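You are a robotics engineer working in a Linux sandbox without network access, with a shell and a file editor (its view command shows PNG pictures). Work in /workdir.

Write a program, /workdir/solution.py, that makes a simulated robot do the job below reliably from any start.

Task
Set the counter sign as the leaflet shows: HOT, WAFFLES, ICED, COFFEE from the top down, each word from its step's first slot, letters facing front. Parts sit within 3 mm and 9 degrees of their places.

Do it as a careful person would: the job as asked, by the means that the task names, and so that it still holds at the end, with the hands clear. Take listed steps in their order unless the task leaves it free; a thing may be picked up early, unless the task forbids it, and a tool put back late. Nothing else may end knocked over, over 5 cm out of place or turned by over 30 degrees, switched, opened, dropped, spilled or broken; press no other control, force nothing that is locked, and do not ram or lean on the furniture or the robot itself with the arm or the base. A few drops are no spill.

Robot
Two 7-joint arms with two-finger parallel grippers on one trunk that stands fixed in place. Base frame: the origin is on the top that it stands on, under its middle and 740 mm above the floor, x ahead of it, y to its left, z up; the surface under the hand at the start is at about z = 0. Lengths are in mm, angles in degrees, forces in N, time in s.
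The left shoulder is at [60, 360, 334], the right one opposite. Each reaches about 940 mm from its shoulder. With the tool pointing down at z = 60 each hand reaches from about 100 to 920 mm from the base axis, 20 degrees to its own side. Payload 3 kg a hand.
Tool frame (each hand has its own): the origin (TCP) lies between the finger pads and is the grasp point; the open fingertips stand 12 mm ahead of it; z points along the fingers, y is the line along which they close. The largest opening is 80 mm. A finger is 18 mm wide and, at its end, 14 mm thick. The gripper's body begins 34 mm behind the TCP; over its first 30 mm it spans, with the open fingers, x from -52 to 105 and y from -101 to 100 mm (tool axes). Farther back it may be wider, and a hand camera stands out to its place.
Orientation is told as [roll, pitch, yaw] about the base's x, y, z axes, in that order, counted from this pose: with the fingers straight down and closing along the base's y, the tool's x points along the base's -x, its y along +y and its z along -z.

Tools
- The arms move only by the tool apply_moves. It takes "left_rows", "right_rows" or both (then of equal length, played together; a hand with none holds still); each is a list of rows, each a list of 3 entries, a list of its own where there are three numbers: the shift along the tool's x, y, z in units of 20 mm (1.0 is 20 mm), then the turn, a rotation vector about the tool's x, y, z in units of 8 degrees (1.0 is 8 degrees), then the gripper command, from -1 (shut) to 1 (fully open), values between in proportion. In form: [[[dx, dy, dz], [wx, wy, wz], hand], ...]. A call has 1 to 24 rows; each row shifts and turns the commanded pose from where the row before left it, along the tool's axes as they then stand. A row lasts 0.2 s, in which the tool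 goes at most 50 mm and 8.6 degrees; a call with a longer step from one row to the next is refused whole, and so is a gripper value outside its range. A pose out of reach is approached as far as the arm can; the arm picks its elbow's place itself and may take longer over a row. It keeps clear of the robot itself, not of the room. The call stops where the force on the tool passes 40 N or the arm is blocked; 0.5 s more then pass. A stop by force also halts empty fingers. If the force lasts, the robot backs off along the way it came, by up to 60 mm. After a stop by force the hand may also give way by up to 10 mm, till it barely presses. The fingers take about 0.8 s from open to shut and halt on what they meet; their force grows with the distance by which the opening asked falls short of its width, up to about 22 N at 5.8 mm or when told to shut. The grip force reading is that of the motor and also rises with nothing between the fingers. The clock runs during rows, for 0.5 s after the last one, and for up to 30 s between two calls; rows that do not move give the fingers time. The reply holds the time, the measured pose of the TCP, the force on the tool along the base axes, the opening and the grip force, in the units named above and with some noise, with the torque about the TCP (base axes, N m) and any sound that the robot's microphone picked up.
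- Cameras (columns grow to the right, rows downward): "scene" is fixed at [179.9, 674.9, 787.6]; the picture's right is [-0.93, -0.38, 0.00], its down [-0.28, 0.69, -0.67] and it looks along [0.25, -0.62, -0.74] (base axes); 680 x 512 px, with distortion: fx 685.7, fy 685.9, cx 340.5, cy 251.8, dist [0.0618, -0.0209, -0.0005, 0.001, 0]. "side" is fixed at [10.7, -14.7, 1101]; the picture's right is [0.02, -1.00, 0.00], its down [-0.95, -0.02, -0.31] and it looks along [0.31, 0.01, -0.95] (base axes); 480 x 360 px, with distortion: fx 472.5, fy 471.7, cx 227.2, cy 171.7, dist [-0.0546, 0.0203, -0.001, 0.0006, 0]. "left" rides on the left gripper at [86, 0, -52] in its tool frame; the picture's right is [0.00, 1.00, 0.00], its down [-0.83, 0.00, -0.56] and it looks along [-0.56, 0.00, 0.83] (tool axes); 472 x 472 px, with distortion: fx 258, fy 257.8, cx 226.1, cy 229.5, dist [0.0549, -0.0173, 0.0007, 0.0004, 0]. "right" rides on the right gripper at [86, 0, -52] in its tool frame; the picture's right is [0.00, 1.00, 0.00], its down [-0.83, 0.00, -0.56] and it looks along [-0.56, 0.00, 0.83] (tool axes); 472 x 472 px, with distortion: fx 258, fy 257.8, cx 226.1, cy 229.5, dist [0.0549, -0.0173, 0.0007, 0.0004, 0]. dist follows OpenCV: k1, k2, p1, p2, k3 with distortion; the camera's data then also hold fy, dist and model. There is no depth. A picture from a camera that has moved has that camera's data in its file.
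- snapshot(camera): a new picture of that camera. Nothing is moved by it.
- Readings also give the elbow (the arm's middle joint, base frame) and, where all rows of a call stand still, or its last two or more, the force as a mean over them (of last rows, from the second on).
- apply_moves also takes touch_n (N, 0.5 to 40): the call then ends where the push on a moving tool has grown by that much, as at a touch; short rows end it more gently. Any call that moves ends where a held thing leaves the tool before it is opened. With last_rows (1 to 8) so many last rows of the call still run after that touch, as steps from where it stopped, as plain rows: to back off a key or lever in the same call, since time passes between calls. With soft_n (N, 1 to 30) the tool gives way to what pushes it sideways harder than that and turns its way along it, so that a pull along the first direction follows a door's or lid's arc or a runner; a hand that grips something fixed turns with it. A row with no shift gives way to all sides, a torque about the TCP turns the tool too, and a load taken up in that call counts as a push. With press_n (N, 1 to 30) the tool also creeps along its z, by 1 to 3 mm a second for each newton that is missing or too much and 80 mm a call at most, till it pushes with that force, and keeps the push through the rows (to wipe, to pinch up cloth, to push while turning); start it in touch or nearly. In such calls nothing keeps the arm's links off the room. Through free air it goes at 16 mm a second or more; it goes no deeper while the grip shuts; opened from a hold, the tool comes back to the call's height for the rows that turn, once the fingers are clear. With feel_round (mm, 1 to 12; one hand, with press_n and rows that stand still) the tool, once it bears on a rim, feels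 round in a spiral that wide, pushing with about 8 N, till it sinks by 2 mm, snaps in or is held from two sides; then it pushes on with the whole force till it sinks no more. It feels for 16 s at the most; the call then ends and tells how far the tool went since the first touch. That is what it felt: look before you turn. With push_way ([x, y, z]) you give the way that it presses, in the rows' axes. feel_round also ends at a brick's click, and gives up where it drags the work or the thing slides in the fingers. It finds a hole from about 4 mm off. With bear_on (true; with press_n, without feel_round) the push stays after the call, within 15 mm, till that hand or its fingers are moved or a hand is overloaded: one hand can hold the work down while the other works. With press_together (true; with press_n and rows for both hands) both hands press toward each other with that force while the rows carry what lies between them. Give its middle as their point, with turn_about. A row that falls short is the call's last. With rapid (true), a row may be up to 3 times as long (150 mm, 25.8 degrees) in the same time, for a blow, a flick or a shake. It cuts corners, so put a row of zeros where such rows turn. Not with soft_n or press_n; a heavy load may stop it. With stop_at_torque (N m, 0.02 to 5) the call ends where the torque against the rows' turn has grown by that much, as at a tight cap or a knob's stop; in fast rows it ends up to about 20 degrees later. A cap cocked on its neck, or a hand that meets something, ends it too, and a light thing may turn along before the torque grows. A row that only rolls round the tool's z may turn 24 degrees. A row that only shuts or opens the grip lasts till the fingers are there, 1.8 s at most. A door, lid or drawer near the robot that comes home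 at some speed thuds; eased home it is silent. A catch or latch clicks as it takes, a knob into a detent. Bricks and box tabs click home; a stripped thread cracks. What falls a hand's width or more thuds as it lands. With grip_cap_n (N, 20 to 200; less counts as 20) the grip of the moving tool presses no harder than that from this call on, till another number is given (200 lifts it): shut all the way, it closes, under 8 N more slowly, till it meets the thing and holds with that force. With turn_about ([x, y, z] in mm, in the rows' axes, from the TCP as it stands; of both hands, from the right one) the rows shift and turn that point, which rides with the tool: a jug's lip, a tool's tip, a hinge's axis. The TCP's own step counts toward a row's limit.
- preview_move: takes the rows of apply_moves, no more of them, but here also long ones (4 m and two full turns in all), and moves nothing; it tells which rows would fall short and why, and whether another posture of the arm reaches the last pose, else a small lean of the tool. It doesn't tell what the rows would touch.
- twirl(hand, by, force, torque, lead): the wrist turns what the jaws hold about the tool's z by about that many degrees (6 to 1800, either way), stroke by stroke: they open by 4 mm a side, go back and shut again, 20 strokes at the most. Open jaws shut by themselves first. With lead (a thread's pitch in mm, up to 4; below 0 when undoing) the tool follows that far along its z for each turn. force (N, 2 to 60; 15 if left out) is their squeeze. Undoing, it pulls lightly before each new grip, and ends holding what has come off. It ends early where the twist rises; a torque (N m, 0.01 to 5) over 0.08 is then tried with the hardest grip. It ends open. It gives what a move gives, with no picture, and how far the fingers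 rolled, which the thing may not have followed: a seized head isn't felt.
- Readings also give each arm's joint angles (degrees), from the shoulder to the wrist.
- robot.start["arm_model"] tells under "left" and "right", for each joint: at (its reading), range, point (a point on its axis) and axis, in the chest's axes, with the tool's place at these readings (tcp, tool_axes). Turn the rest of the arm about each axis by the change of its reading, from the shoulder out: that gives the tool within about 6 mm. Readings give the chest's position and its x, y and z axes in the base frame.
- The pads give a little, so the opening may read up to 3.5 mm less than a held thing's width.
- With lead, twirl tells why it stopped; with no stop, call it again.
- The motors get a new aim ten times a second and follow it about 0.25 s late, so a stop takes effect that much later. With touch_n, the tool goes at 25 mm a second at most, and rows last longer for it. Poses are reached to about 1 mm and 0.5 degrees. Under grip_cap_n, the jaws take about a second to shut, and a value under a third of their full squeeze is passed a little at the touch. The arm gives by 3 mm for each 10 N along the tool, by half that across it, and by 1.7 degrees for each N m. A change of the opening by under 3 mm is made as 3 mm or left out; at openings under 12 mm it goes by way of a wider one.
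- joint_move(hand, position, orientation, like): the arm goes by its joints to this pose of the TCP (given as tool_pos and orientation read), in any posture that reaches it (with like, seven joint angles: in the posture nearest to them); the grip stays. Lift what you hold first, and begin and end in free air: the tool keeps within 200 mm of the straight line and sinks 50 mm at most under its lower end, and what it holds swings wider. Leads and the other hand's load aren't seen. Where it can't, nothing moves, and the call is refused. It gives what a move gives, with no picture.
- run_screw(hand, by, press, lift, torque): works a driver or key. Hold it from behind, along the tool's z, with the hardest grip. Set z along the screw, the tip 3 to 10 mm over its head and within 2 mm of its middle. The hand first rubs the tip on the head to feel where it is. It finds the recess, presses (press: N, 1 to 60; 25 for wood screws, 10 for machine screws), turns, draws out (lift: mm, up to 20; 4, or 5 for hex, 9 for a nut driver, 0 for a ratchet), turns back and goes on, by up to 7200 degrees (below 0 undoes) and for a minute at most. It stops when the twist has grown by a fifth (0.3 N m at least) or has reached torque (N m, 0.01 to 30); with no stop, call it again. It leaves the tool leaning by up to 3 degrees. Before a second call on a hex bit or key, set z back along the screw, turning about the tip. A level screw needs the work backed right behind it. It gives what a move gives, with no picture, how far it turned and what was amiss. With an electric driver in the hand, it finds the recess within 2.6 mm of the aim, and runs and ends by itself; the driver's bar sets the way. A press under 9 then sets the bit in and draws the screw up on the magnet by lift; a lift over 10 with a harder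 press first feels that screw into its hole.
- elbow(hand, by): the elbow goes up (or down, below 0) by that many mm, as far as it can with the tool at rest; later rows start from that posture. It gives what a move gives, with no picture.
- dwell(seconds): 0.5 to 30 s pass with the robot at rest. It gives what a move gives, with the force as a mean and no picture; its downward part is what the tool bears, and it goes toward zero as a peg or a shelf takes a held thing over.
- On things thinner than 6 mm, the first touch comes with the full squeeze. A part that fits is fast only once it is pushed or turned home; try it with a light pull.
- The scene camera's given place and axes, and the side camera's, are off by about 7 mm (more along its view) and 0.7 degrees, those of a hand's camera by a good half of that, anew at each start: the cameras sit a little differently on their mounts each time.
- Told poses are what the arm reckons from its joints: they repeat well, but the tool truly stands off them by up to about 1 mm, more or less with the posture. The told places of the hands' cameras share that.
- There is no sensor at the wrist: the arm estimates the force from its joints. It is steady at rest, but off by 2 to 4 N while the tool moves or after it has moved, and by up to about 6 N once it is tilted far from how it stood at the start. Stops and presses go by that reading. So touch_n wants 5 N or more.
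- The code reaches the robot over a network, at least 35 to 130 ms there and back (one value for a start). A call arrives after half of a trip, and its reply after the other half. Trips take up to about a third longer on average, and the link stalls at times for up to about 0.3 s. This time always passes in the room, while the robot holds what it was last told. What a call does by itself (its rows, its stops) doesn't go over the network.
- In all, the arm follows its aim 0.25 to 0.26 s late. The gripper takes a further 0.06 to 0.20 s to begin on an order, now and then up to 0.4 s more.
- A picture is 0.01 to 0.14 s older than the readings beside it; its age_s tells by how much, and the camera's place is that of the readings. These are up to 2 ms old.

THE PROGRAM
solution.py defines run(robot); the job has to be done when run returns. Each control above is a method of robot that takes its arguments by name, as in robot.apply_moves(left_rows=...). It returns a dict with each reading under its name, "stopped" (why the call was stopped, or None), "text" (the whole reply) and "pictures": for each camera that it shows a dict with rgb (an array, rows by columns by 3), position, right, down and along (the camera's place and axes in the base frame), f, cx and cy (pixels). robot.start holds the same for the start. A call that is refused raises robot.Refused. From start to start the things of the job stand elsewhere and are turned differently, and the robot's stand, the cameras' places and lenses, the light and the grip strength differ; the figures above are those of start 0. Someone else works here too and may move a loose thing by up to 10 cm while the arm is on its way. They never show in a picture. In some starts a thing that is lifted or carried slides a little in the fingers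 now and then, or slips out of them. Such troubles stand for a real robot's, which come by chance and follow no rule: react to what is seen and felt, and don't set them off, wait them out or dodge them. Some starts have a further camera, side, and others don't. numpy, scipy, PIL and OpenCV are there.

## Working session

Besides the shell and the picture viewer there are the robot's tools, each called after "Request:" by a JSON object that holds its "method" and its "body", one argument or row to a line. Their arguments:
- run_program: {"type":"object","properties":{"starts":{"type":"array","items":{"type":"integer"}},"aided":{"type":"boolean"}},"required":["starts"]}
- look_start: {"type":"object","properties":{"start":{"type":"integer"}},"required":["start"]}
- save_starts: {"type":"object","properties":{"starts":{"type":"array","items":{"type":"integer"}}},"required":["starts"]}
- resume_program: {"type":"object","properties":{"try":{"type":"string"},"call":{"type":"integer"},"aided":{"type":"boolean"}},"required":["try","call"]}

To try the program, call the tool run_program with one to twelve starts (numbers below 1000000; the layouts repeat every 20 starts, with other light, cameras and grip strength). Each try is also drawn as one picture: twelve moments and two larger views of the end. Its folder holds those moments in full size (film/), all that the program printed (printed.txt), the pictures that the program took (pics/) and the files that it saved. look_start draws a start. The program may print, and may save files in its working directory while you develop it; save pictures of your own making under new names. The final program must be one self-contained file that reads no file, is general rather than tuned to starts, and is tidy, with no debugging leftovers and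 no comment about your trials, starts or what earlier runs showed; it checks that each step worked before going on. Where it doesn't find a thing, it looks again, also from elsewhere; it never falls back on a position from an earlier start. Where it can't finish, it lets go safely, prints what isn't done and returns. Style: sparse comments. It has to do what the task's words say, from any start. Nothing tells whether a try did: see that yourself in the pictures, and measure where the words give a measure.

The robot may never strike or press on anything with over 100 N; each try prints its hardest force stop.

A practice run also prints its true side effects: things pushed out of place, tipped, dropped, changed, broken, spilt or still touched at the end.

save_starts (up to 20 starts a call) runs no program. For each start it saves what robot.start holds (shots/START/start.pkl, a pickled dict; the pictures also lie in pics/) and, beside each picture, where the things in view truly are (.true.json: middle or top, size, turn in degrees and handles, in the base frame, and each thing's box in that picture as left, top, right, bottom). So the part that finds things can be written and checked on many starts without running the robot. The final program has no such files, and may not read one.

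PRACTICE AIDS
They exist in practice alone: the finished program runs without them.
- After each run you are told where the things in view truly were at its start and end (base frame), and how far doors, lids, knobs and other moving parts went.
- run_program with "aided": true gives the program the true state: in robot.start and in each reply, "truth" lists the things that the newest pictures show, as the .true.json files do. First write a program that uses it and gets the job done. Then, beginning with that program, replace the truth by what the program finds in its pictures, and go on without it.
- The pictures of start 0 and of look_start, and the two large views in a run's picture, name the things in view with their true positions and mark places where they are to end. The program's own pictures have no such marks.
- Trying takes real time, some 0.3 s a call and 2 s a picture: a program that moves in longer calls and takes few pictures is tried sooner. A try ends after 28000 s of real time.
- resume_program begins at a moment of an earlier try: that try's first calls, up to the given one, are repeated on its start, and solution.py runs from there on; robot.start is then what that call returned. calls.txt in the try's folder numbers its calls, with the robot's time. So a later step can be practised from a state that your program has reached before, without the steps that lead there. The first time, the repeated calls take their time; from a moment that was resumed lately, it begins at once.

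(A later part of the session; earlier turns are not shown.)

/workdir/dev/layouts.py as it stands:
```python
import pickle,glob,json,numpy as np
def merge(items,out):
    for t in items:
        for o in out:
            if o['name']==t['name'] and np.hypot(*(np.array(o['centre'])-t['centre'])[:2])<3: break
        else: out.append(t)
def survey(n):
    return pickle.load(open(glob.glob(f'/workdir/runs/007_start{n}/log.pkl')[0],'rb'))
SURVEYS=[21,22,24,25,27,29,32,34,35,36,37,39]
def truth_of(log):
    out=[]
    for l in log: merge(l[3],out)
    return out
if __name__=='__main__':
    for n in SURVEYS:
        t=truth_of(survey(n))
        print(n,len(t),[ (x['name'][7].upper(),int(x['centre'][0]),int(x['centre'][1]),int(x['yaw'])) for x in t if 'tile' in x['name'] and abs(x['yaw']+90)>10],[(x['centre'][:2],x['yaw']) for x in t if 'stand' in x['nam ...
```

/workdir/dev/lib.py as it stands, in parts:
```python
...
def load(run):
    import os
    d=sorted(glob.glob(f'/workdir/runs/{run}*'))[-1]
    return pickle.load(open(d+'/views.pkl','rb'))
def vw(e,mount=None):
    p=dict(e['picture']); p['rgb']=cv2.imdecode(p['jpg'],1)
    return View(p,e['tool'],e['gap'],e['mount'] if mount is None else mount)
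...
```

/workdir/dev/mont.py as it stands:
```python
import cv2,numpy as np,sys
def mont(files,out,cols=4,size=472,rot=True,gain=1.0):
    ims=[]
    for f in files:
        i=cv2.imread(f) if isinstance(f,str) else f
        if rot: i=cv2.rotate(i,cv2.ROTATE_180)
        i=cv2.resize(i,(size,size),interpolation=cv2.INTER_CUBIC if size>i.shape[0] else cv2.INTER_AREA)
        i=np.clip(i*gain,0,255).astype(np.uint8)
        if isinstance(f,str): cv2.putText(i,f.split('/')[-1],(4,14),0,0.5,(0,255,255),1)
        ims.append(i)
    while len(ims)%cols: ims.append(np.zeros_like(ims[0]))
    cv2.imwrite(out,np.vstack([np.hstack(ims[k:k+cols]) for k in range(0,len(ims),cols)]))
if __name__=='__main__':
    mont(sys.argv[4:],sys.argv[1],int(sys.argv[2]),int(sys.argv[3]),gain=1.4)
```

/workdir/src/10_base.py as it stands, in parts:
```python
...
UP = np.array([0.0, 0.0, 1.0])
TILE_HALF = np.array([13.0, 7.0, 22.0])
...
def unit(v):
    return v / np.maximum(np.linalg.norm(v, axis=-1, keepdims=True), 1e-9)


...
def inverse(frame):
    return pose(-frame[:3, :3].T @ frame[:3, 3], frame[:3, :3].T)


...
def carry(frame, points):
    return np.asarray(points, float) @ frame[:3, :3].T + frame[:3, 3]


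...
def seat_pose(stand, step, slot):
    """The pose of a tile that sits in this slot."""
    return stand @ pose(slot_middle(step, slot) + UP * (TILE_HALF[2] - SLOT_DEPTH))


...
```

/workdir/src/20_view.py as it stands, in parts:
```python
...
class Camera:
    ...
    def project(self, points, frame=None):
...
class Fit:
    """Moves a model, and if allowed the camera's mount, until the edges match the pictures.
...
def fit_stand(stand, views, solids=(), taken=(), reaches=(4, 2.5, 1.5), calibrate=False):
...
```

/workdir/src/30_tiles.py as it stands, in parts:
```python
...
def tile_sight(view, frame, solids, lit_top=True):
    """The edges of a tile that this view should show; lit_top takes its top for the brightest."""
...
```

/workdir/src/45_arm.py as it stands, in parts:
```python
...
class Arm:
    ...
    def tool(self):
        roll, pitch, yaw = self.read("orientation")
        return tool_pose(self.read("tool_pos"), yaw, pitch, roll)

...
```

View /workdir/view/a.png

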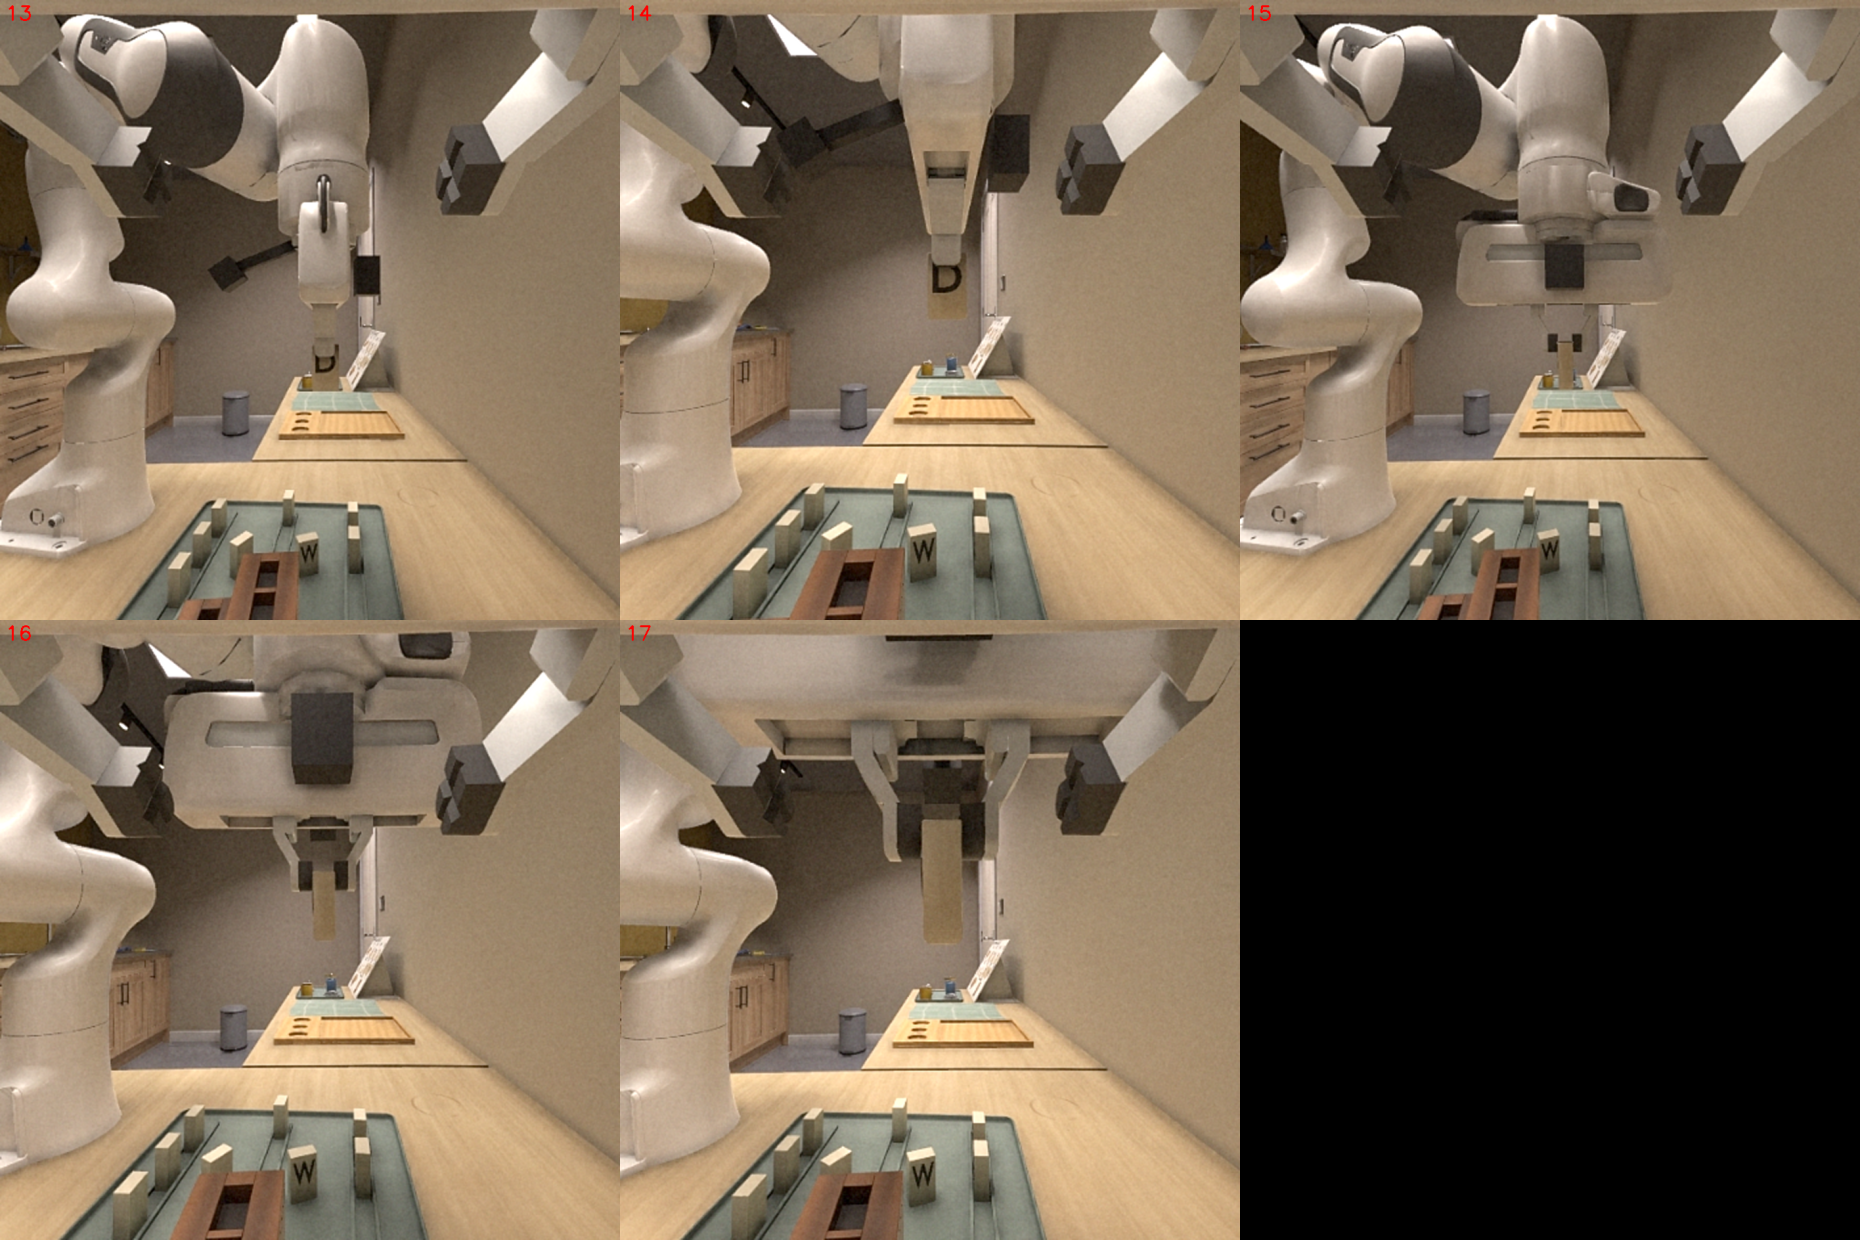

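```bash
cd /workdir/dev && cat > t_foot.py <<'E'
from lib import *
L=load('010')
def ortho(e,axes,us,vs,k,off=0):
    v=vw(e); T=e['other']
    U,V=np.meshgrid(np.arange(*us,1/k),np.arange(*vs,1/k)); P=np.zeros(U.shape+(3,)); P[...,axes[0]]=U; P[...,axes[1]]=V; P[...,3-sum(axes)]=off
    px=v.project(carry(T,P)).astype(np.float32)
    im=cv2.remap(v.rgb[...,::-1].copy(),px,None,cv2.INTER_CUBIC); im=(255*np.clip(im/220,0,1)**.8).astype(np.uint8).copy()
    step=10 if k<10 else 2
    for u in np.arange(np.ceil(us[0]/step)*step,us[1],step):
        for w in np.arange(np.ceil(vs[0]/step)*step,vs[1],step):
            cv2.circle(im,(int((u-us[0])*k),int((w-vs[0])*k)),3 if (u%50==0 and w%50==0) else 1,(0,0,255) if u*w==0 else (0,255,0),-1)
    return im
a=ortho(L[13],(0,2),(-110,130),(-240,60),3)
b=ortho(L[17],(1,2),(-12,12),(-4,56),15,-13)
c=ortho(L[14],(0,2),(-20,20),(-4,56),15,7)
cv2.imwrite('/workdir/view/a.png',np.hstack([a,b,c]))
E
python3 t_foot.py
```

```text
(no output)
```

View /workdir/view/a.png

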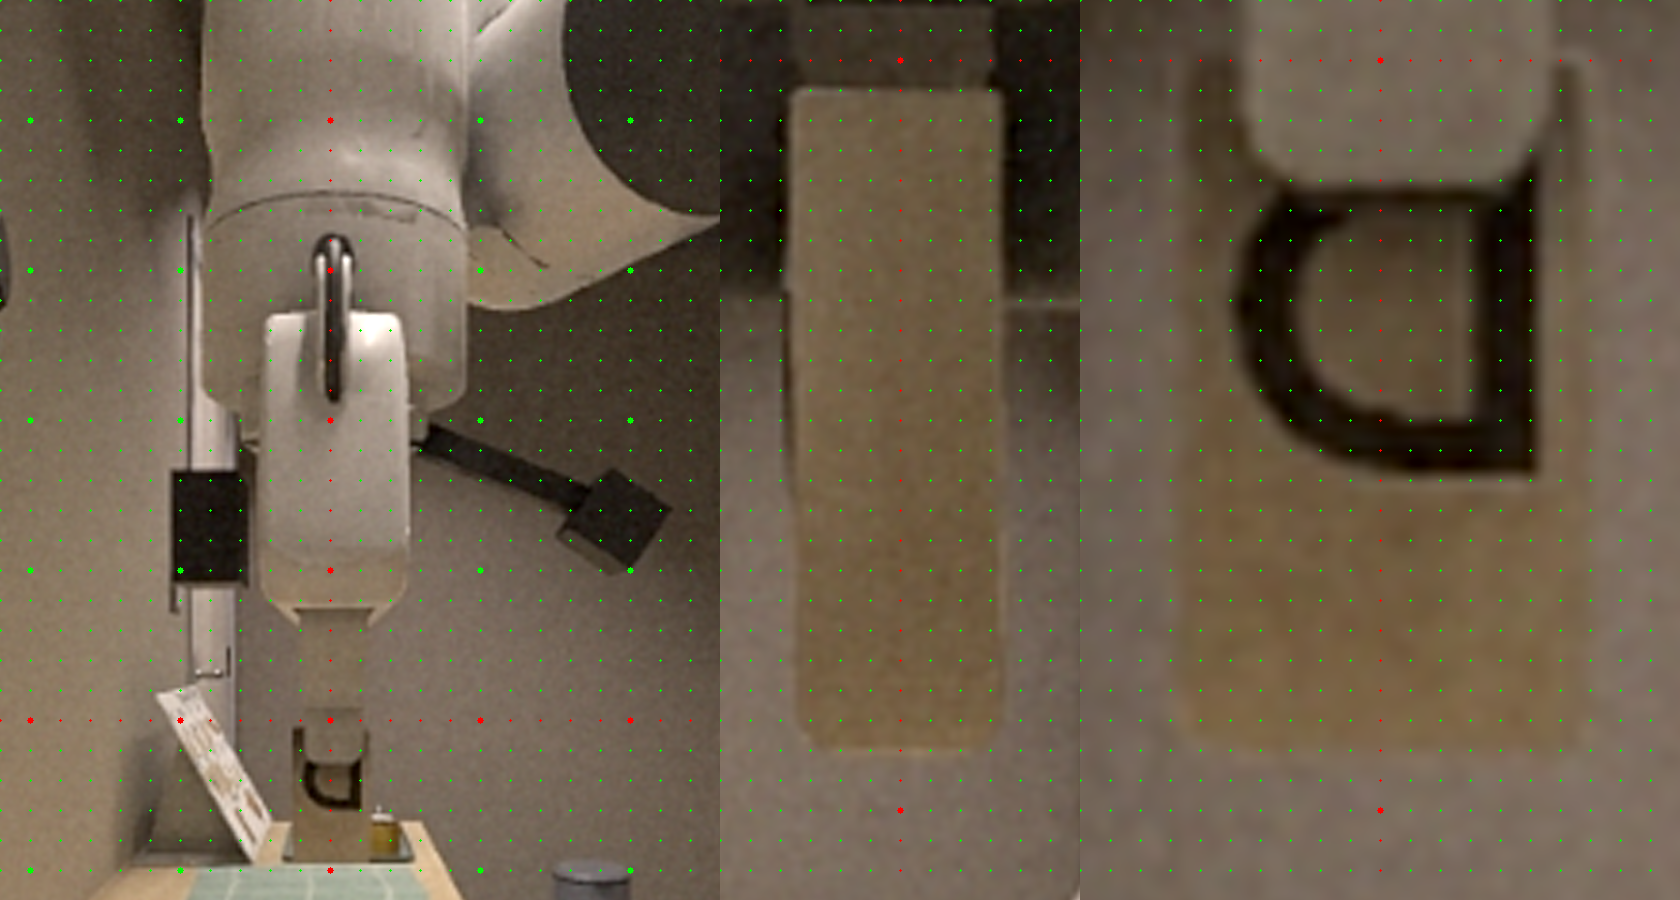

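```bash
cd /workdir/dev && cat > t_foot2.py <<'E'
from lib import *
def edges_for(h,inset=0.15):
    half=TILE_HALF-(inset,inset,h/2); axes=np.diag(half)
    edges, faces = [], []
    for k in range(3):
        pieces = int(TILE_HALF[k] // 5.2) + 1
        for a, b in itertools.product((-axes[k - 1], axes[k - 1]), (-axes[k - 2], axes[k - 2])):
            for part in (np.arange(pieces) + 0.5) / pieces * 1.7 - 0.85:
                edges.append((a + b + part * axes[k]+UP*h/2, axes[k] * 0.85 / pieces, np.zeros(3)))
                faces.append((unit(a), unit(b)))
    return np.array(edges), np.array(faces)
import lib
for h in (2,2.5):
  lib.TILE_EDGES,lib.TILE_FACES=edges_for(h)
  print('h',h)
  for run in ('009','010'):
    for i,e in enumerate(load(run)):
        if e['hold'] is None: continue
        v=vw(e); f=v.tool@inverse(e['hold'])
        fit=Fit(f,[tile_sight(v,f,[],False)],(2,1,2,2,3,2),(4,2.5,1.5),axes=f[:3,:3])
        foot=carry(inverse(f)@fit.frame,(0,0,-20))+(0,0,20)
        s=''
        if i in (24,25,29,30,34,35,39,40,44,45) and run=='009':
            slot=(i-24)//5
            things=[(seat_pose(e['stand'],*k),TILE_HALF+1) for k in e['seated']]+[(f,TILE_HALF+1)]
            sf=fit_stand(e['stand'],[v],things,e['seated'])
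            s='stand %s'%sf.step[[0,1,2,5]]
        print(run,i,e['hand'][0],fit.step[:6],'foot',foot,fit.count,'%.2f'%fit.share,s)
E
python3 t_foot2.py
```

```text
h 2
009 23 r [ 0.06  0.08  0.28 -0.44  0.06 -0.14] foot [ 0.04 -0.07  0.28] 11 1.00 
009 24 r [-0.46 -0.05 -0.16  0.06  0.48 -0.03] foot [-0.63 -0.03 -0.16] 10 0.91 stand [ 0.11  0.05 -0.14  0.1 ]
009 25 r [ 0.08  0.22  0.11 -0.28 -0.47 -0.65] foot [0.24 0.13 0.11] 11 1.00 stand [-0.09 -0.09  0.05  0.02]
009 28 l [-1.16  0.27  0.5   0.2   0.76 -0.04] foot [-1.42  0.34  0.5 ] 14 1.00 
009 29 l [ 0.11  0.34 -0.17  0.51  0.05 -0.18] foot [ 0.09  0.52 -0.17] 13 0.93 stand [ 0.1  -0.09  0.08 -0.37]
009 30 l [-0.56  0.34  0.67  0.67 -0.54 -0.17] foot [-0.38  0.58  0.67] 10 0.71 stand [ 0.43 -0.58 -0.33 -0.01]
009 33 r [ 0.81 -0.34  0.47 -2.59  0.3   0.75] foot [ 0.71 -1.24  0.49] 10 0.91 
009 34 r [ 0.46  0.1   0.19 -0.98 -0.62  0.63] foot [ 0.68 -0.24  0.2 ] 11 1.00 stand [-0.91  0.58 -0.06  0.22]
009 35 r [ 0.51  0.06  0.29 -1.05 -0.43  0.97] foot [ 0.66 -0.3   0.3 ] 11 1.00 stand [0.01 0.26 0.4  0.03]
009 38 r [ 0.19  0.16  0.55 -0.64 -0.01  0.86] foot [ 0.2  -0.06  0.56] 11 1.00 
009 39 r [ 0.26  0.37  0.55  0.01 -0.1   0.4 ] foot [0.29 0.37 0.54] 10 0.91 stand [ 0.21 -0.41 -0.14 -0.03]
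009 40 r [ 1.34  0.52  1.7  -0.35  0.48  0.8 ] foot [1.17 0.39 1.7 ] 11 1.00 stand [-0.41  0.02  0.15  0.07]
009 43 r [ 0.15  0.17  0.47 -0.51 -0.34  0.09] foot [ 0.27 -0.    0.47] 10 0.91 
009 44 r [ 0.42  0.28  0.63 -0.15 -0.39  0.16] foot [0.56 0.23 0.63] 11 1.00 stand [ 0.06  0.15 -0.28 -0.01]
009 45 r [ 1.16  0.4   1.65 -0.68  0.41  0.06] foot [1.02 0.16 1.65] 11 1.00 stand [ 0.23 -0.    0.44 -0.02]
010 12 l [-0.33 -0.24  0.19 -0.04 -0.21  0.09] foot [-0.26 -0.26  0.19] 15 1.00 
h 2.5
009 23 r [ 0.62  0.18  0.6  -0.4  -0.17 -0.14] foot [0.68 0.04 0.6 ] 11 1.00 
009 24 r [ 0.1   0.05  0.15  0.1   0.26 -0.04] foot [0.   0.09 0.15] 10 0.91 stand [ 0.11  0.05 -0.14  0.1 ]
009 25 r [ 0.65  0.32  0.43 -0.25 -0.69 -0.64] foot [0.89 0.24 0.44] 11 1.00 stand [-0.09 -0.09  0.05  0.02]
009 28 l [-1.6   0.27  0.72  0.2   0.99 -0.03] foot [-1.94  0.34  0.72] 14 1.00 
009 29 l [-0.39  0.26  0.09  0.32  0.28 -0.33] foot [-0.49  0.37  0.09] 12 0.86 stand [ 0.1  -0.09  0.08 -0.37]
009 30 l [-0.53  0.33  0.65  0.67 -0.55 -0.18] foot [-0.34  0.57  0.65] 10 0.71 stand [ 0.43 -0.58 -0.33 -0.01]
009 33 r [ 1.34 -0.26  0.78 -2.56  0.07  0.81] foot [ 1.32 -1.15  0.8 ] 10 0.91 
009 34 r [ 1.02  0.19  0.51 -0.95 -0.84  0.66] foot [ 1.32 -0.14  0.52] 11 1.00 stand [-0.91  0.58 -0.06  0.22]
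009 35 r [ 1.08  0.16  0.62 -1.02 -0.65  0.96] foot [ 1.31 -0.19  0.62] 11 1.00 stand [0.01 0.26 0.4  0.03]
009 38 r [ 0.77  0.26  0.88 -0.61 -0.24  0.87] foot [0.85 0.05 0.88] 11 1.00 
009 39 r [ 0.82  0.47  0.86  0.05 -0.33  0.39] foot [0.93 0.48 0.85] 10 0.91 stand [ 0.21 -0.41 -0.14 -0.03]
009 40 r [ 1.89  0.61  2.   -0.32  0.26  0.78] foot [1.8 0.5 2. ] 11 1.00 stand [-0.41  0.02  0.15  0.07]
009 43 r [ 0.72  0.28  0.8  -0.48 -0.56  0.05] foot [0.92 0.12 0.8 ] 10 0.91 
009 44 r [ 0.97  0.38  0.96 -0.11 -0.61  0.14] foot [1.19 0.34 0.96] 11 1.00 stand [ 0.06  0.15 -0.28 -0.01]
009 45 r [ 1.7   0.5   1.96 -0.66  0.18  0.04] foot [1.64 0.27 1.96] 11 1.00 stand [ 0.23 -0.    0.44 -0.02]
010 12 l [ 0.11 -0.23  0.41 -0.   -0.44  0.08] foot [ 0.26 -0.23  0.41] 15 1.00 
```

```bash
cd /workdir && grep -l "feel_round\|touch_n" runs/00[2-6]*/solution.py; for r in 005 006; do echo == $r; grep -n -B12 -A10 "touch_n" runs/${r}*/solution.py | tail -45 | cut -c1-170; cut -c1-170 runs/${r}*/printed.txt | tail -28; done
```

```text
runs/004_start0/solution.py
runs/005_start0/solution.py
== 005
== 006
```

```bash
cd /workdir && for r in 004 005; do echo == $r; ls runs/${r}*; grep -n -B10 -A10 "touch_n" runs/${r}_start0/solution.py | tail -32 | cut -c1-170; cut -c1-200 runs/${r}_start0/printed.txt | tail -24; done; ls -d runs/00[2-6]*
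```

```text
== 004
calls.txt
film
film.png
pics
printed.txt
solution.py
44-        mv([[0,0,10]],'up'); mv([[0,0,-10]],'dn')
45-    for i in range(2):
46-        mv([[0,0,10]]+[[0,0,-1]]*10,'updn')
47-    for i in range(2):
48-        mv([[10,0,0]]+[[-1,0,0]]*10,'side')
49-    for i in range(14): mv([[.25,0,0]],'x%.2f'%(.25*(i+1)))
50-    mv([[-3.5,0,0]],'back')
51-    for i in range(14): mv([[0,0,-.5]],'z%.2f'%(.5*(i+1)))
52-    mv([[0,0,7]],'back')
53-    for i in range(3):
54:        mv([[0,0,-1]]*5,'touch',touch_n=6); mv([[0,0,5]],'back')
55-    r=robot.dwell(seconds=2); print(r['left_tool_pos'])
56-    print(robot.preview_move(left_rows=[[[0,-8,0],[0,0,0],1],[[15,0,0],[0,0,0],1],[[0,0,7],[0,0,0],1]])['text'])
57-    print(robot.preview_move(left_rows=[[[0,0,0],[0,0,-30],1]]))
58-    print(robot.preview_move(left_rows=[[[0,0,1],[0,0,0],1]]))
z1.00 [-0.3 -0.1 -1.4] [ -0.1   0.  -90.1] [ 32.   -4.6  21.4 145.9   2.7  38.5 -39. ] 37.6
z1.50 [-0.3 -0.1 -1.4] [ -0.1   0.  -90.1] [ 32.   -4.6  21.4 145.9   2.8  38.5 -39. ] 38.5
z2.00 [-0.6 -0.2 -2.5] [ -0.1   0.  -90.1] [ 32.   -4.4  21.4 145.9   2.7  38.3 -38.9] 39.3
z2.50 [-0.6 -0.2 -2.5] [ -0.1   0.  -90.1] [ 32.   -4.4  21.4 145.9   2.7  38.3 -38.9] 40.1
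z3.00 [-0.5 -0.3 -3.5] [ -0.1   0.  -90.1] [ 32.   -4.3  21.4 145.9   2.6  38.1 -38.9] 41.0
z3.50 [-0.5 -0.3 -3.4] [ -0.1   0.  -90.1] [ 32.   -4.3  21.4 145.9   2.6  38.1 -38.9] 41.8
z4.00 [-0.7 -0.1 -4.7] [ -0.1   0.  -90.1] [ 32.   -4.1  21.4 146.    2.5  38.  -38.8] 42.7
z4.50 [-0.6 -0.1 -4.6] [ -0.1   0.  -90.1] [ 32.   -4.2  21.4 146.    2.5  38.  -38.8] 43.5
z5.00 [-0.7 -0.2 -5.6] [ -0.1   0.  -90.1] [ 32.   -4.   21.4 146.    2.5  37.8 -38.7] 44.4
z5.50 [-0.6 -0.2 -5.5] [ -0.1   0.  -90.1] [ 32.   -4.   21.4 146.    2.5  37.8 -38.7] 45.2
z6.00 [-0.5 -0.3 -6.7] [ -0.1   0.  -90.1] [ 32.   -3.9  21.4 146.    2.4  37.6 -38.7] 46.0
z6.50 [-0.4 -0.3 -6.6] [ -0.1   0.  -90.1] [ 32.   -3.9  21.4 146.    2.4  37.6 -38.7] 46.9
z7.00 [-0.6 -0.2 -7.6] [ -0.1   0.  -90.1] [ 32.   -3.7  21.4 146.1   2.3  37.5 -38.6] 47.7
back [-0.6  0.1 -0.5] [ -0.1   0.  -90.1] [ 32.   -4.7  21.4 145.8   2.9  38.7 -39. ] 48.5
touch [-0.3 -0.2 -5.3] [ -0.1   0.  -90.1] [ 32.   -4.   21.4 146.    2.5  37.9 -38.8] 50.2
back [-0.6  0.1 -0.4] [ -0.1   0.  -90.1] [ 32.   -4.7  21.4 145.8   2.8  38.6 -39. ] 51.0
touch [-0.4 -0.3 -5.2] [ -0.1   0.  -90.1] [ 31.9  -4.   21.4 145.9   2.5  37.9 -38.8] 52.6
back [-0.5  0.  -0.6] [ -0.1   0.  -90.1] [ 32.   -4.7  21.4 145.8   2.8  38.6 -39. ] 53.5
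touch [-0.3 -0.3 -5.3] [ -0.1   0.  -90.2] [ 31.9  -4.   21.4 145.9   2.5  37.9 -38.8] 55.1
back [-0.7  0.1  0. ] [ -0.1   0.  -90.1] [ 32.   -4.8  21.4 145.8   2.9  38.7 -39.1] 56.0
[329.4, -0.0, 199.9]
left hand would fall short: row 2, 3 (row 2: joint 2, 4 at its end (1 is at the shoulder); short by 158.0 mm and 0.0 degrees; no clear posture reaches the last pose from here)
{'stopped': None, 'text': "left hand would fall short: row 1 (row 1: the arm would meet the robot's body; short by 0.0 mm and 40.0 degrees; another posture of the arm reaches the last pose)", 'left ha
{'stopped': None, 'text': 'every row is in reach', 'every row is in reach': '', 'pictures': {}}
== 005
calls.txt
film
film.png
log.pkl
out.txt
pics
printed.txt
solution.py
runs/002_start0
runs/003_start0
runs/004_start0
runs/005_start0
runs/006_start0
```

```bash
cd /workdir && cut -c1-170 runs/005_start0/solution.py | tail -50; cut -c1-170 runs/005_start0/out.txt | grep -iv "hover\|up " | tail -50
```

```text
            s.last.update(r)
            pp,RR=s.pose(h)
            if 0: print(h,'go',p.round(1),'n',len(rows),'err',(pp-p).round(2),Rot.from_matrix(RR@R.T).as_rotvec(degrees=True).round(2),'t',r['time'],'stop',r['stopped'],'
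            if r['stopped']: print(r['text']); break
        return r
    def snap(s,c):
        t=time.time()
        r=s.r.snapshot(camera=c)
        return r
def W(x,y,z,s=(311.9,-39.6,-87.0)):
    a=np.radians(s[2]); return np.array([s[0]+np.cos(a)*x-np.sin(a)*y,s[1]+np.sin(a)*x+np.cos(a)*y,z])
def L(p,s=(311.9,-39.6,-87.0)):
    a=np.radians(s[2]); d=p[:2]-s[:2]; return np.array([np.cos(a)*d[0]+np.sin(a)*d[1],-np.sin(a)*d[0]+np.cos(a)*d[1],p[2]])
def run(robot):
    np.set_printoptions(suppress=True,linewidth=200)
    f=open('out.txt','w')
    g=Rig(robot); h='left'; log=[]
    def snap(tag):
        q=g.snap(h); log.append((tag,{k:v for k,v in g.last.items() if k!='pictures'},q.get('truth'),dict(q['pictures'][h])))
    def say(tag):
        r=g.last; print(tag,L(g.pose(h)[0]).round(1),r['left_orientation'],r['left_ft_force'],r['left_finger_gap'],r['left_grip_force'],r['stopped'],r['time'],file=f)
    R=ori(0,0,-94)
    g.go(h,[452,177,200],R,30/40-1)
    g.go(h,[452,177,90],R); snap('hover')
    g.go(h,[452,177,49.4],R); snap('around'); say('around')
    g.go(h,g.pose(h)[0],R,-1); snap('shut'); say('shut')
    g.go(h,[452,177,200],R); snap('lifted'); say('lifted')
    R=ori(0,0,-87)
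    g.go(h,W(-31,-23,200),R); snap('over')
    g.go(h,W(-31,-23,150),R); snap('over2')
    z0=60+45.4
    g.go(h,W(-31,-23,z0+3),R); snap('low')
    cmd=W(-31,-23,z0+3)
    def mv(ds,gr=-1,**kw):
        r=robot.apply_moves(left_rows=[[list(R.T@np.array(d,float)/20),[0,0,0],gr] for d in ds],**kw); g.last.update(r); return r
    for dx,dy in [(0,0),(.6,0),(1.2,0),(-.6,0),(-1.2,0),(0,.6),(0,1.2),(0,-.6),(0,-1.2)]:
        t=W(-31+dx,-23+dy,z0+1.5)
        for i in range(4):
            e=t-g.pose(h)[0]
            if np.hypot(*e[:2])<.2 and abs(e[2])<1: break
            mv([e+[0,0,4],[0,0,-2],[0,0,-2]])
        say('at %s %s (%d)'%(dx,dy,i))
        mv([[0,0,-1]]*4); say('    down')
        snap('down %s %s'%(dx,dy))
        mv([[0,0,4]])
    t=W(-31+1.5,-23+1.5,z0+1.5); mv([t-g.pose(h)[0]]); say('pre-feel')
    r=mv([[0,0,0]]*3,press_n=6,feel_round=3); say('feel'); print(r['text'][-700:],file=f); snap('feel')
    mv([[0,0,0]]*3,17.5/40-1); say('open'); snap('open')
    mv([[0,0,20]]*2,17.5/40-1); say('up'); snap('up')
    pickle.dump(log,open('log.pkl','wb')); f.close()
around [-209.1  150.7   49.6] [-0.2, -0.1, -94.1] [0.7, -1.2, -0.2] 30.0 0.0 None 5.5
shut [-208.8  150.4   49.8] [0.3, 0.1, -94.1] [0.7, -0.3, -1.0] 13.9 22.1 None 6.9
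lifted [-208.7  151.8  199.3] [-0.1, 0.2, -94.1] [0.2, -0.2, -1.5] 13.9 22.1 None 8.5
at 0 0 (3) [-30.9 -22.5 106.9] [0.0, 0.0, -87.2] [0.8, -0.7, 0.1] 13.9 22.2 None 18.4
    down [-31.  -23.3 104. ] [-0.2, 0.0, -87.2] [-2.9, -1.7, 3.6] 13.9 21.5 None 19.8
at 0.6 0 (3) [-30.1 -23.1 106.8] [0.0, 0.0, -87.1] [0.6, -1.1, -0.2] 13.9 22.2 None 25.8
    down [-29.9 -23.1 103.8] [-0.2, 0.0, -87.2] [-2.2, -1.3, 3.2] 13.9 21.7 None 27.2
at 1.2 0 (3) [-29.3 -23.6 107.3] [0.0, 0.0, -87.1] [0.8, -1.4, -0.4] 13.9 22.0 None 33.2
    down [-29.5 -23.4 103.9] [0.0, 0.0, -87.2] [0.9, -0.2, 3.1] 13.9 22.1 None 34.7
at -0.6 0 (1) [-31.5 -22.9 107.2] [0.0, 0.0, -87.1] [-0.1, -1.1, 1.0] 13.9 21.8 None 36.9
    down [-31.1 -23.2 103.8] [-0.1, 0.0, -87.1] [-0.5, -0.7, 3.4] 13.9 21.7 None 38.3
at -1.2 0 (3) [-32.2 -23.7 106.5] [0.0, 0.0, -87.2] [-0.2, 0.2, -1.1] 13.9 22.0 None 44.2
    down [-31.4 -23.6 104.4] [0.0, -0.3, -87.1] [0.7, -2.1, 3.2] 13.9 21.5 None 45.6
at 0 0.6 (3) [-30.9 -22.6 106.4] [-0.1, 0.0, -87.1] [1.4, -1.5, -0.3] 13.9 21.9 None 51.6
    down [-30.9 -23.4 102.5] [-0.2, 0.0, -87.2] [-1.0, -2.8, -0.6] 13.9 22.2 None 53.0
at 0 1.2 (3) [-31.4 -22.  107.4] [0.0, 0.0, -87.1] [0.9, -0.7, -0.6] 13.9 21.6 None 58.9
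    down [-31.5 -21.8 105.3] [0.0, 0.0, -87.1] [0.0, 0.6, 5.2] 13.9 22.3 None 60.4
at 0 -0.6 (3) [-30.2 -24.1 106.6] [0.0, 0.0, -87.1] [1.8, -0.7, -0.9] 13.9 22.4 None 66.3
    down [-30.6 -23.8 102.4] [0.0, 0.0, -87.2] [1.7, -0.6, -0.2] 13.9 22.1 None 67.7
at 0 -1.2 (1) [-31.  -24.3 106.2] [0.0, 0.0, -87.1] [1.0, -0.9, -1.2] 13.9 22.5 None 70.0
    down [-31.1 -24.2 102.1] [0.0, -0.1, -87.1] [1.6, -1.2, -0.6] 13.9 21.8 None 71.4
pre-feel [-29.9 -21.6 106.3] [0.0, 0.0, -87.1] [0.2, -1.0, -1.3] 13.9 22.3 None 73.2
feel [-30.4 -23.7  95.7] [-0.5, 0.1, -86.0] [1.1, 0.0, 1.7] 13.9 22.1 stopped in row 3 (left hand): it sank and bears again, or is held from two sides; the commanded pose
w: [153.9, 262.0, 630.9]
right_tool_pos: [511.5, -355.1, 354.5]
right_orientation: [0.1, 0.0, -0.1]
right_ft_force: [-0.4, -0.4, -0.1]
right_mean force: [-0.43, -0.45, -0.09]
right_ft_torque: [0.07, -0.15, 0.0]
right_finger_gap: 79.9
right_grip_force: 0.1
right_joint angles: [0.3, -17.6, 0.2, 134.2, 0.1, 63.4, 0.5]
right_elbow: [43.0, -360.0, 660.1]
left joints allow a turn about the tool's z of: [220.0, -150.0]
the left tool went since the first touch: [-2.0, 0.7, -9.8]
chest position: [-0.0, -0.0, 334.0]
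chest axes: [[1.0, 0.0, 0.0], [0.0, 1.0, 0.0], [0.0, 0.0, 1.0]]
stopped in row 3 (left hand): it sank and bears again, or is held from two sides; the commanded pose is now the measured one
open [-30.4 -23.7  95.8] [-0.4, 0.1, -86.1] [0.8, -0.7, 0.8] 17.8 0.1 None 79.5
```

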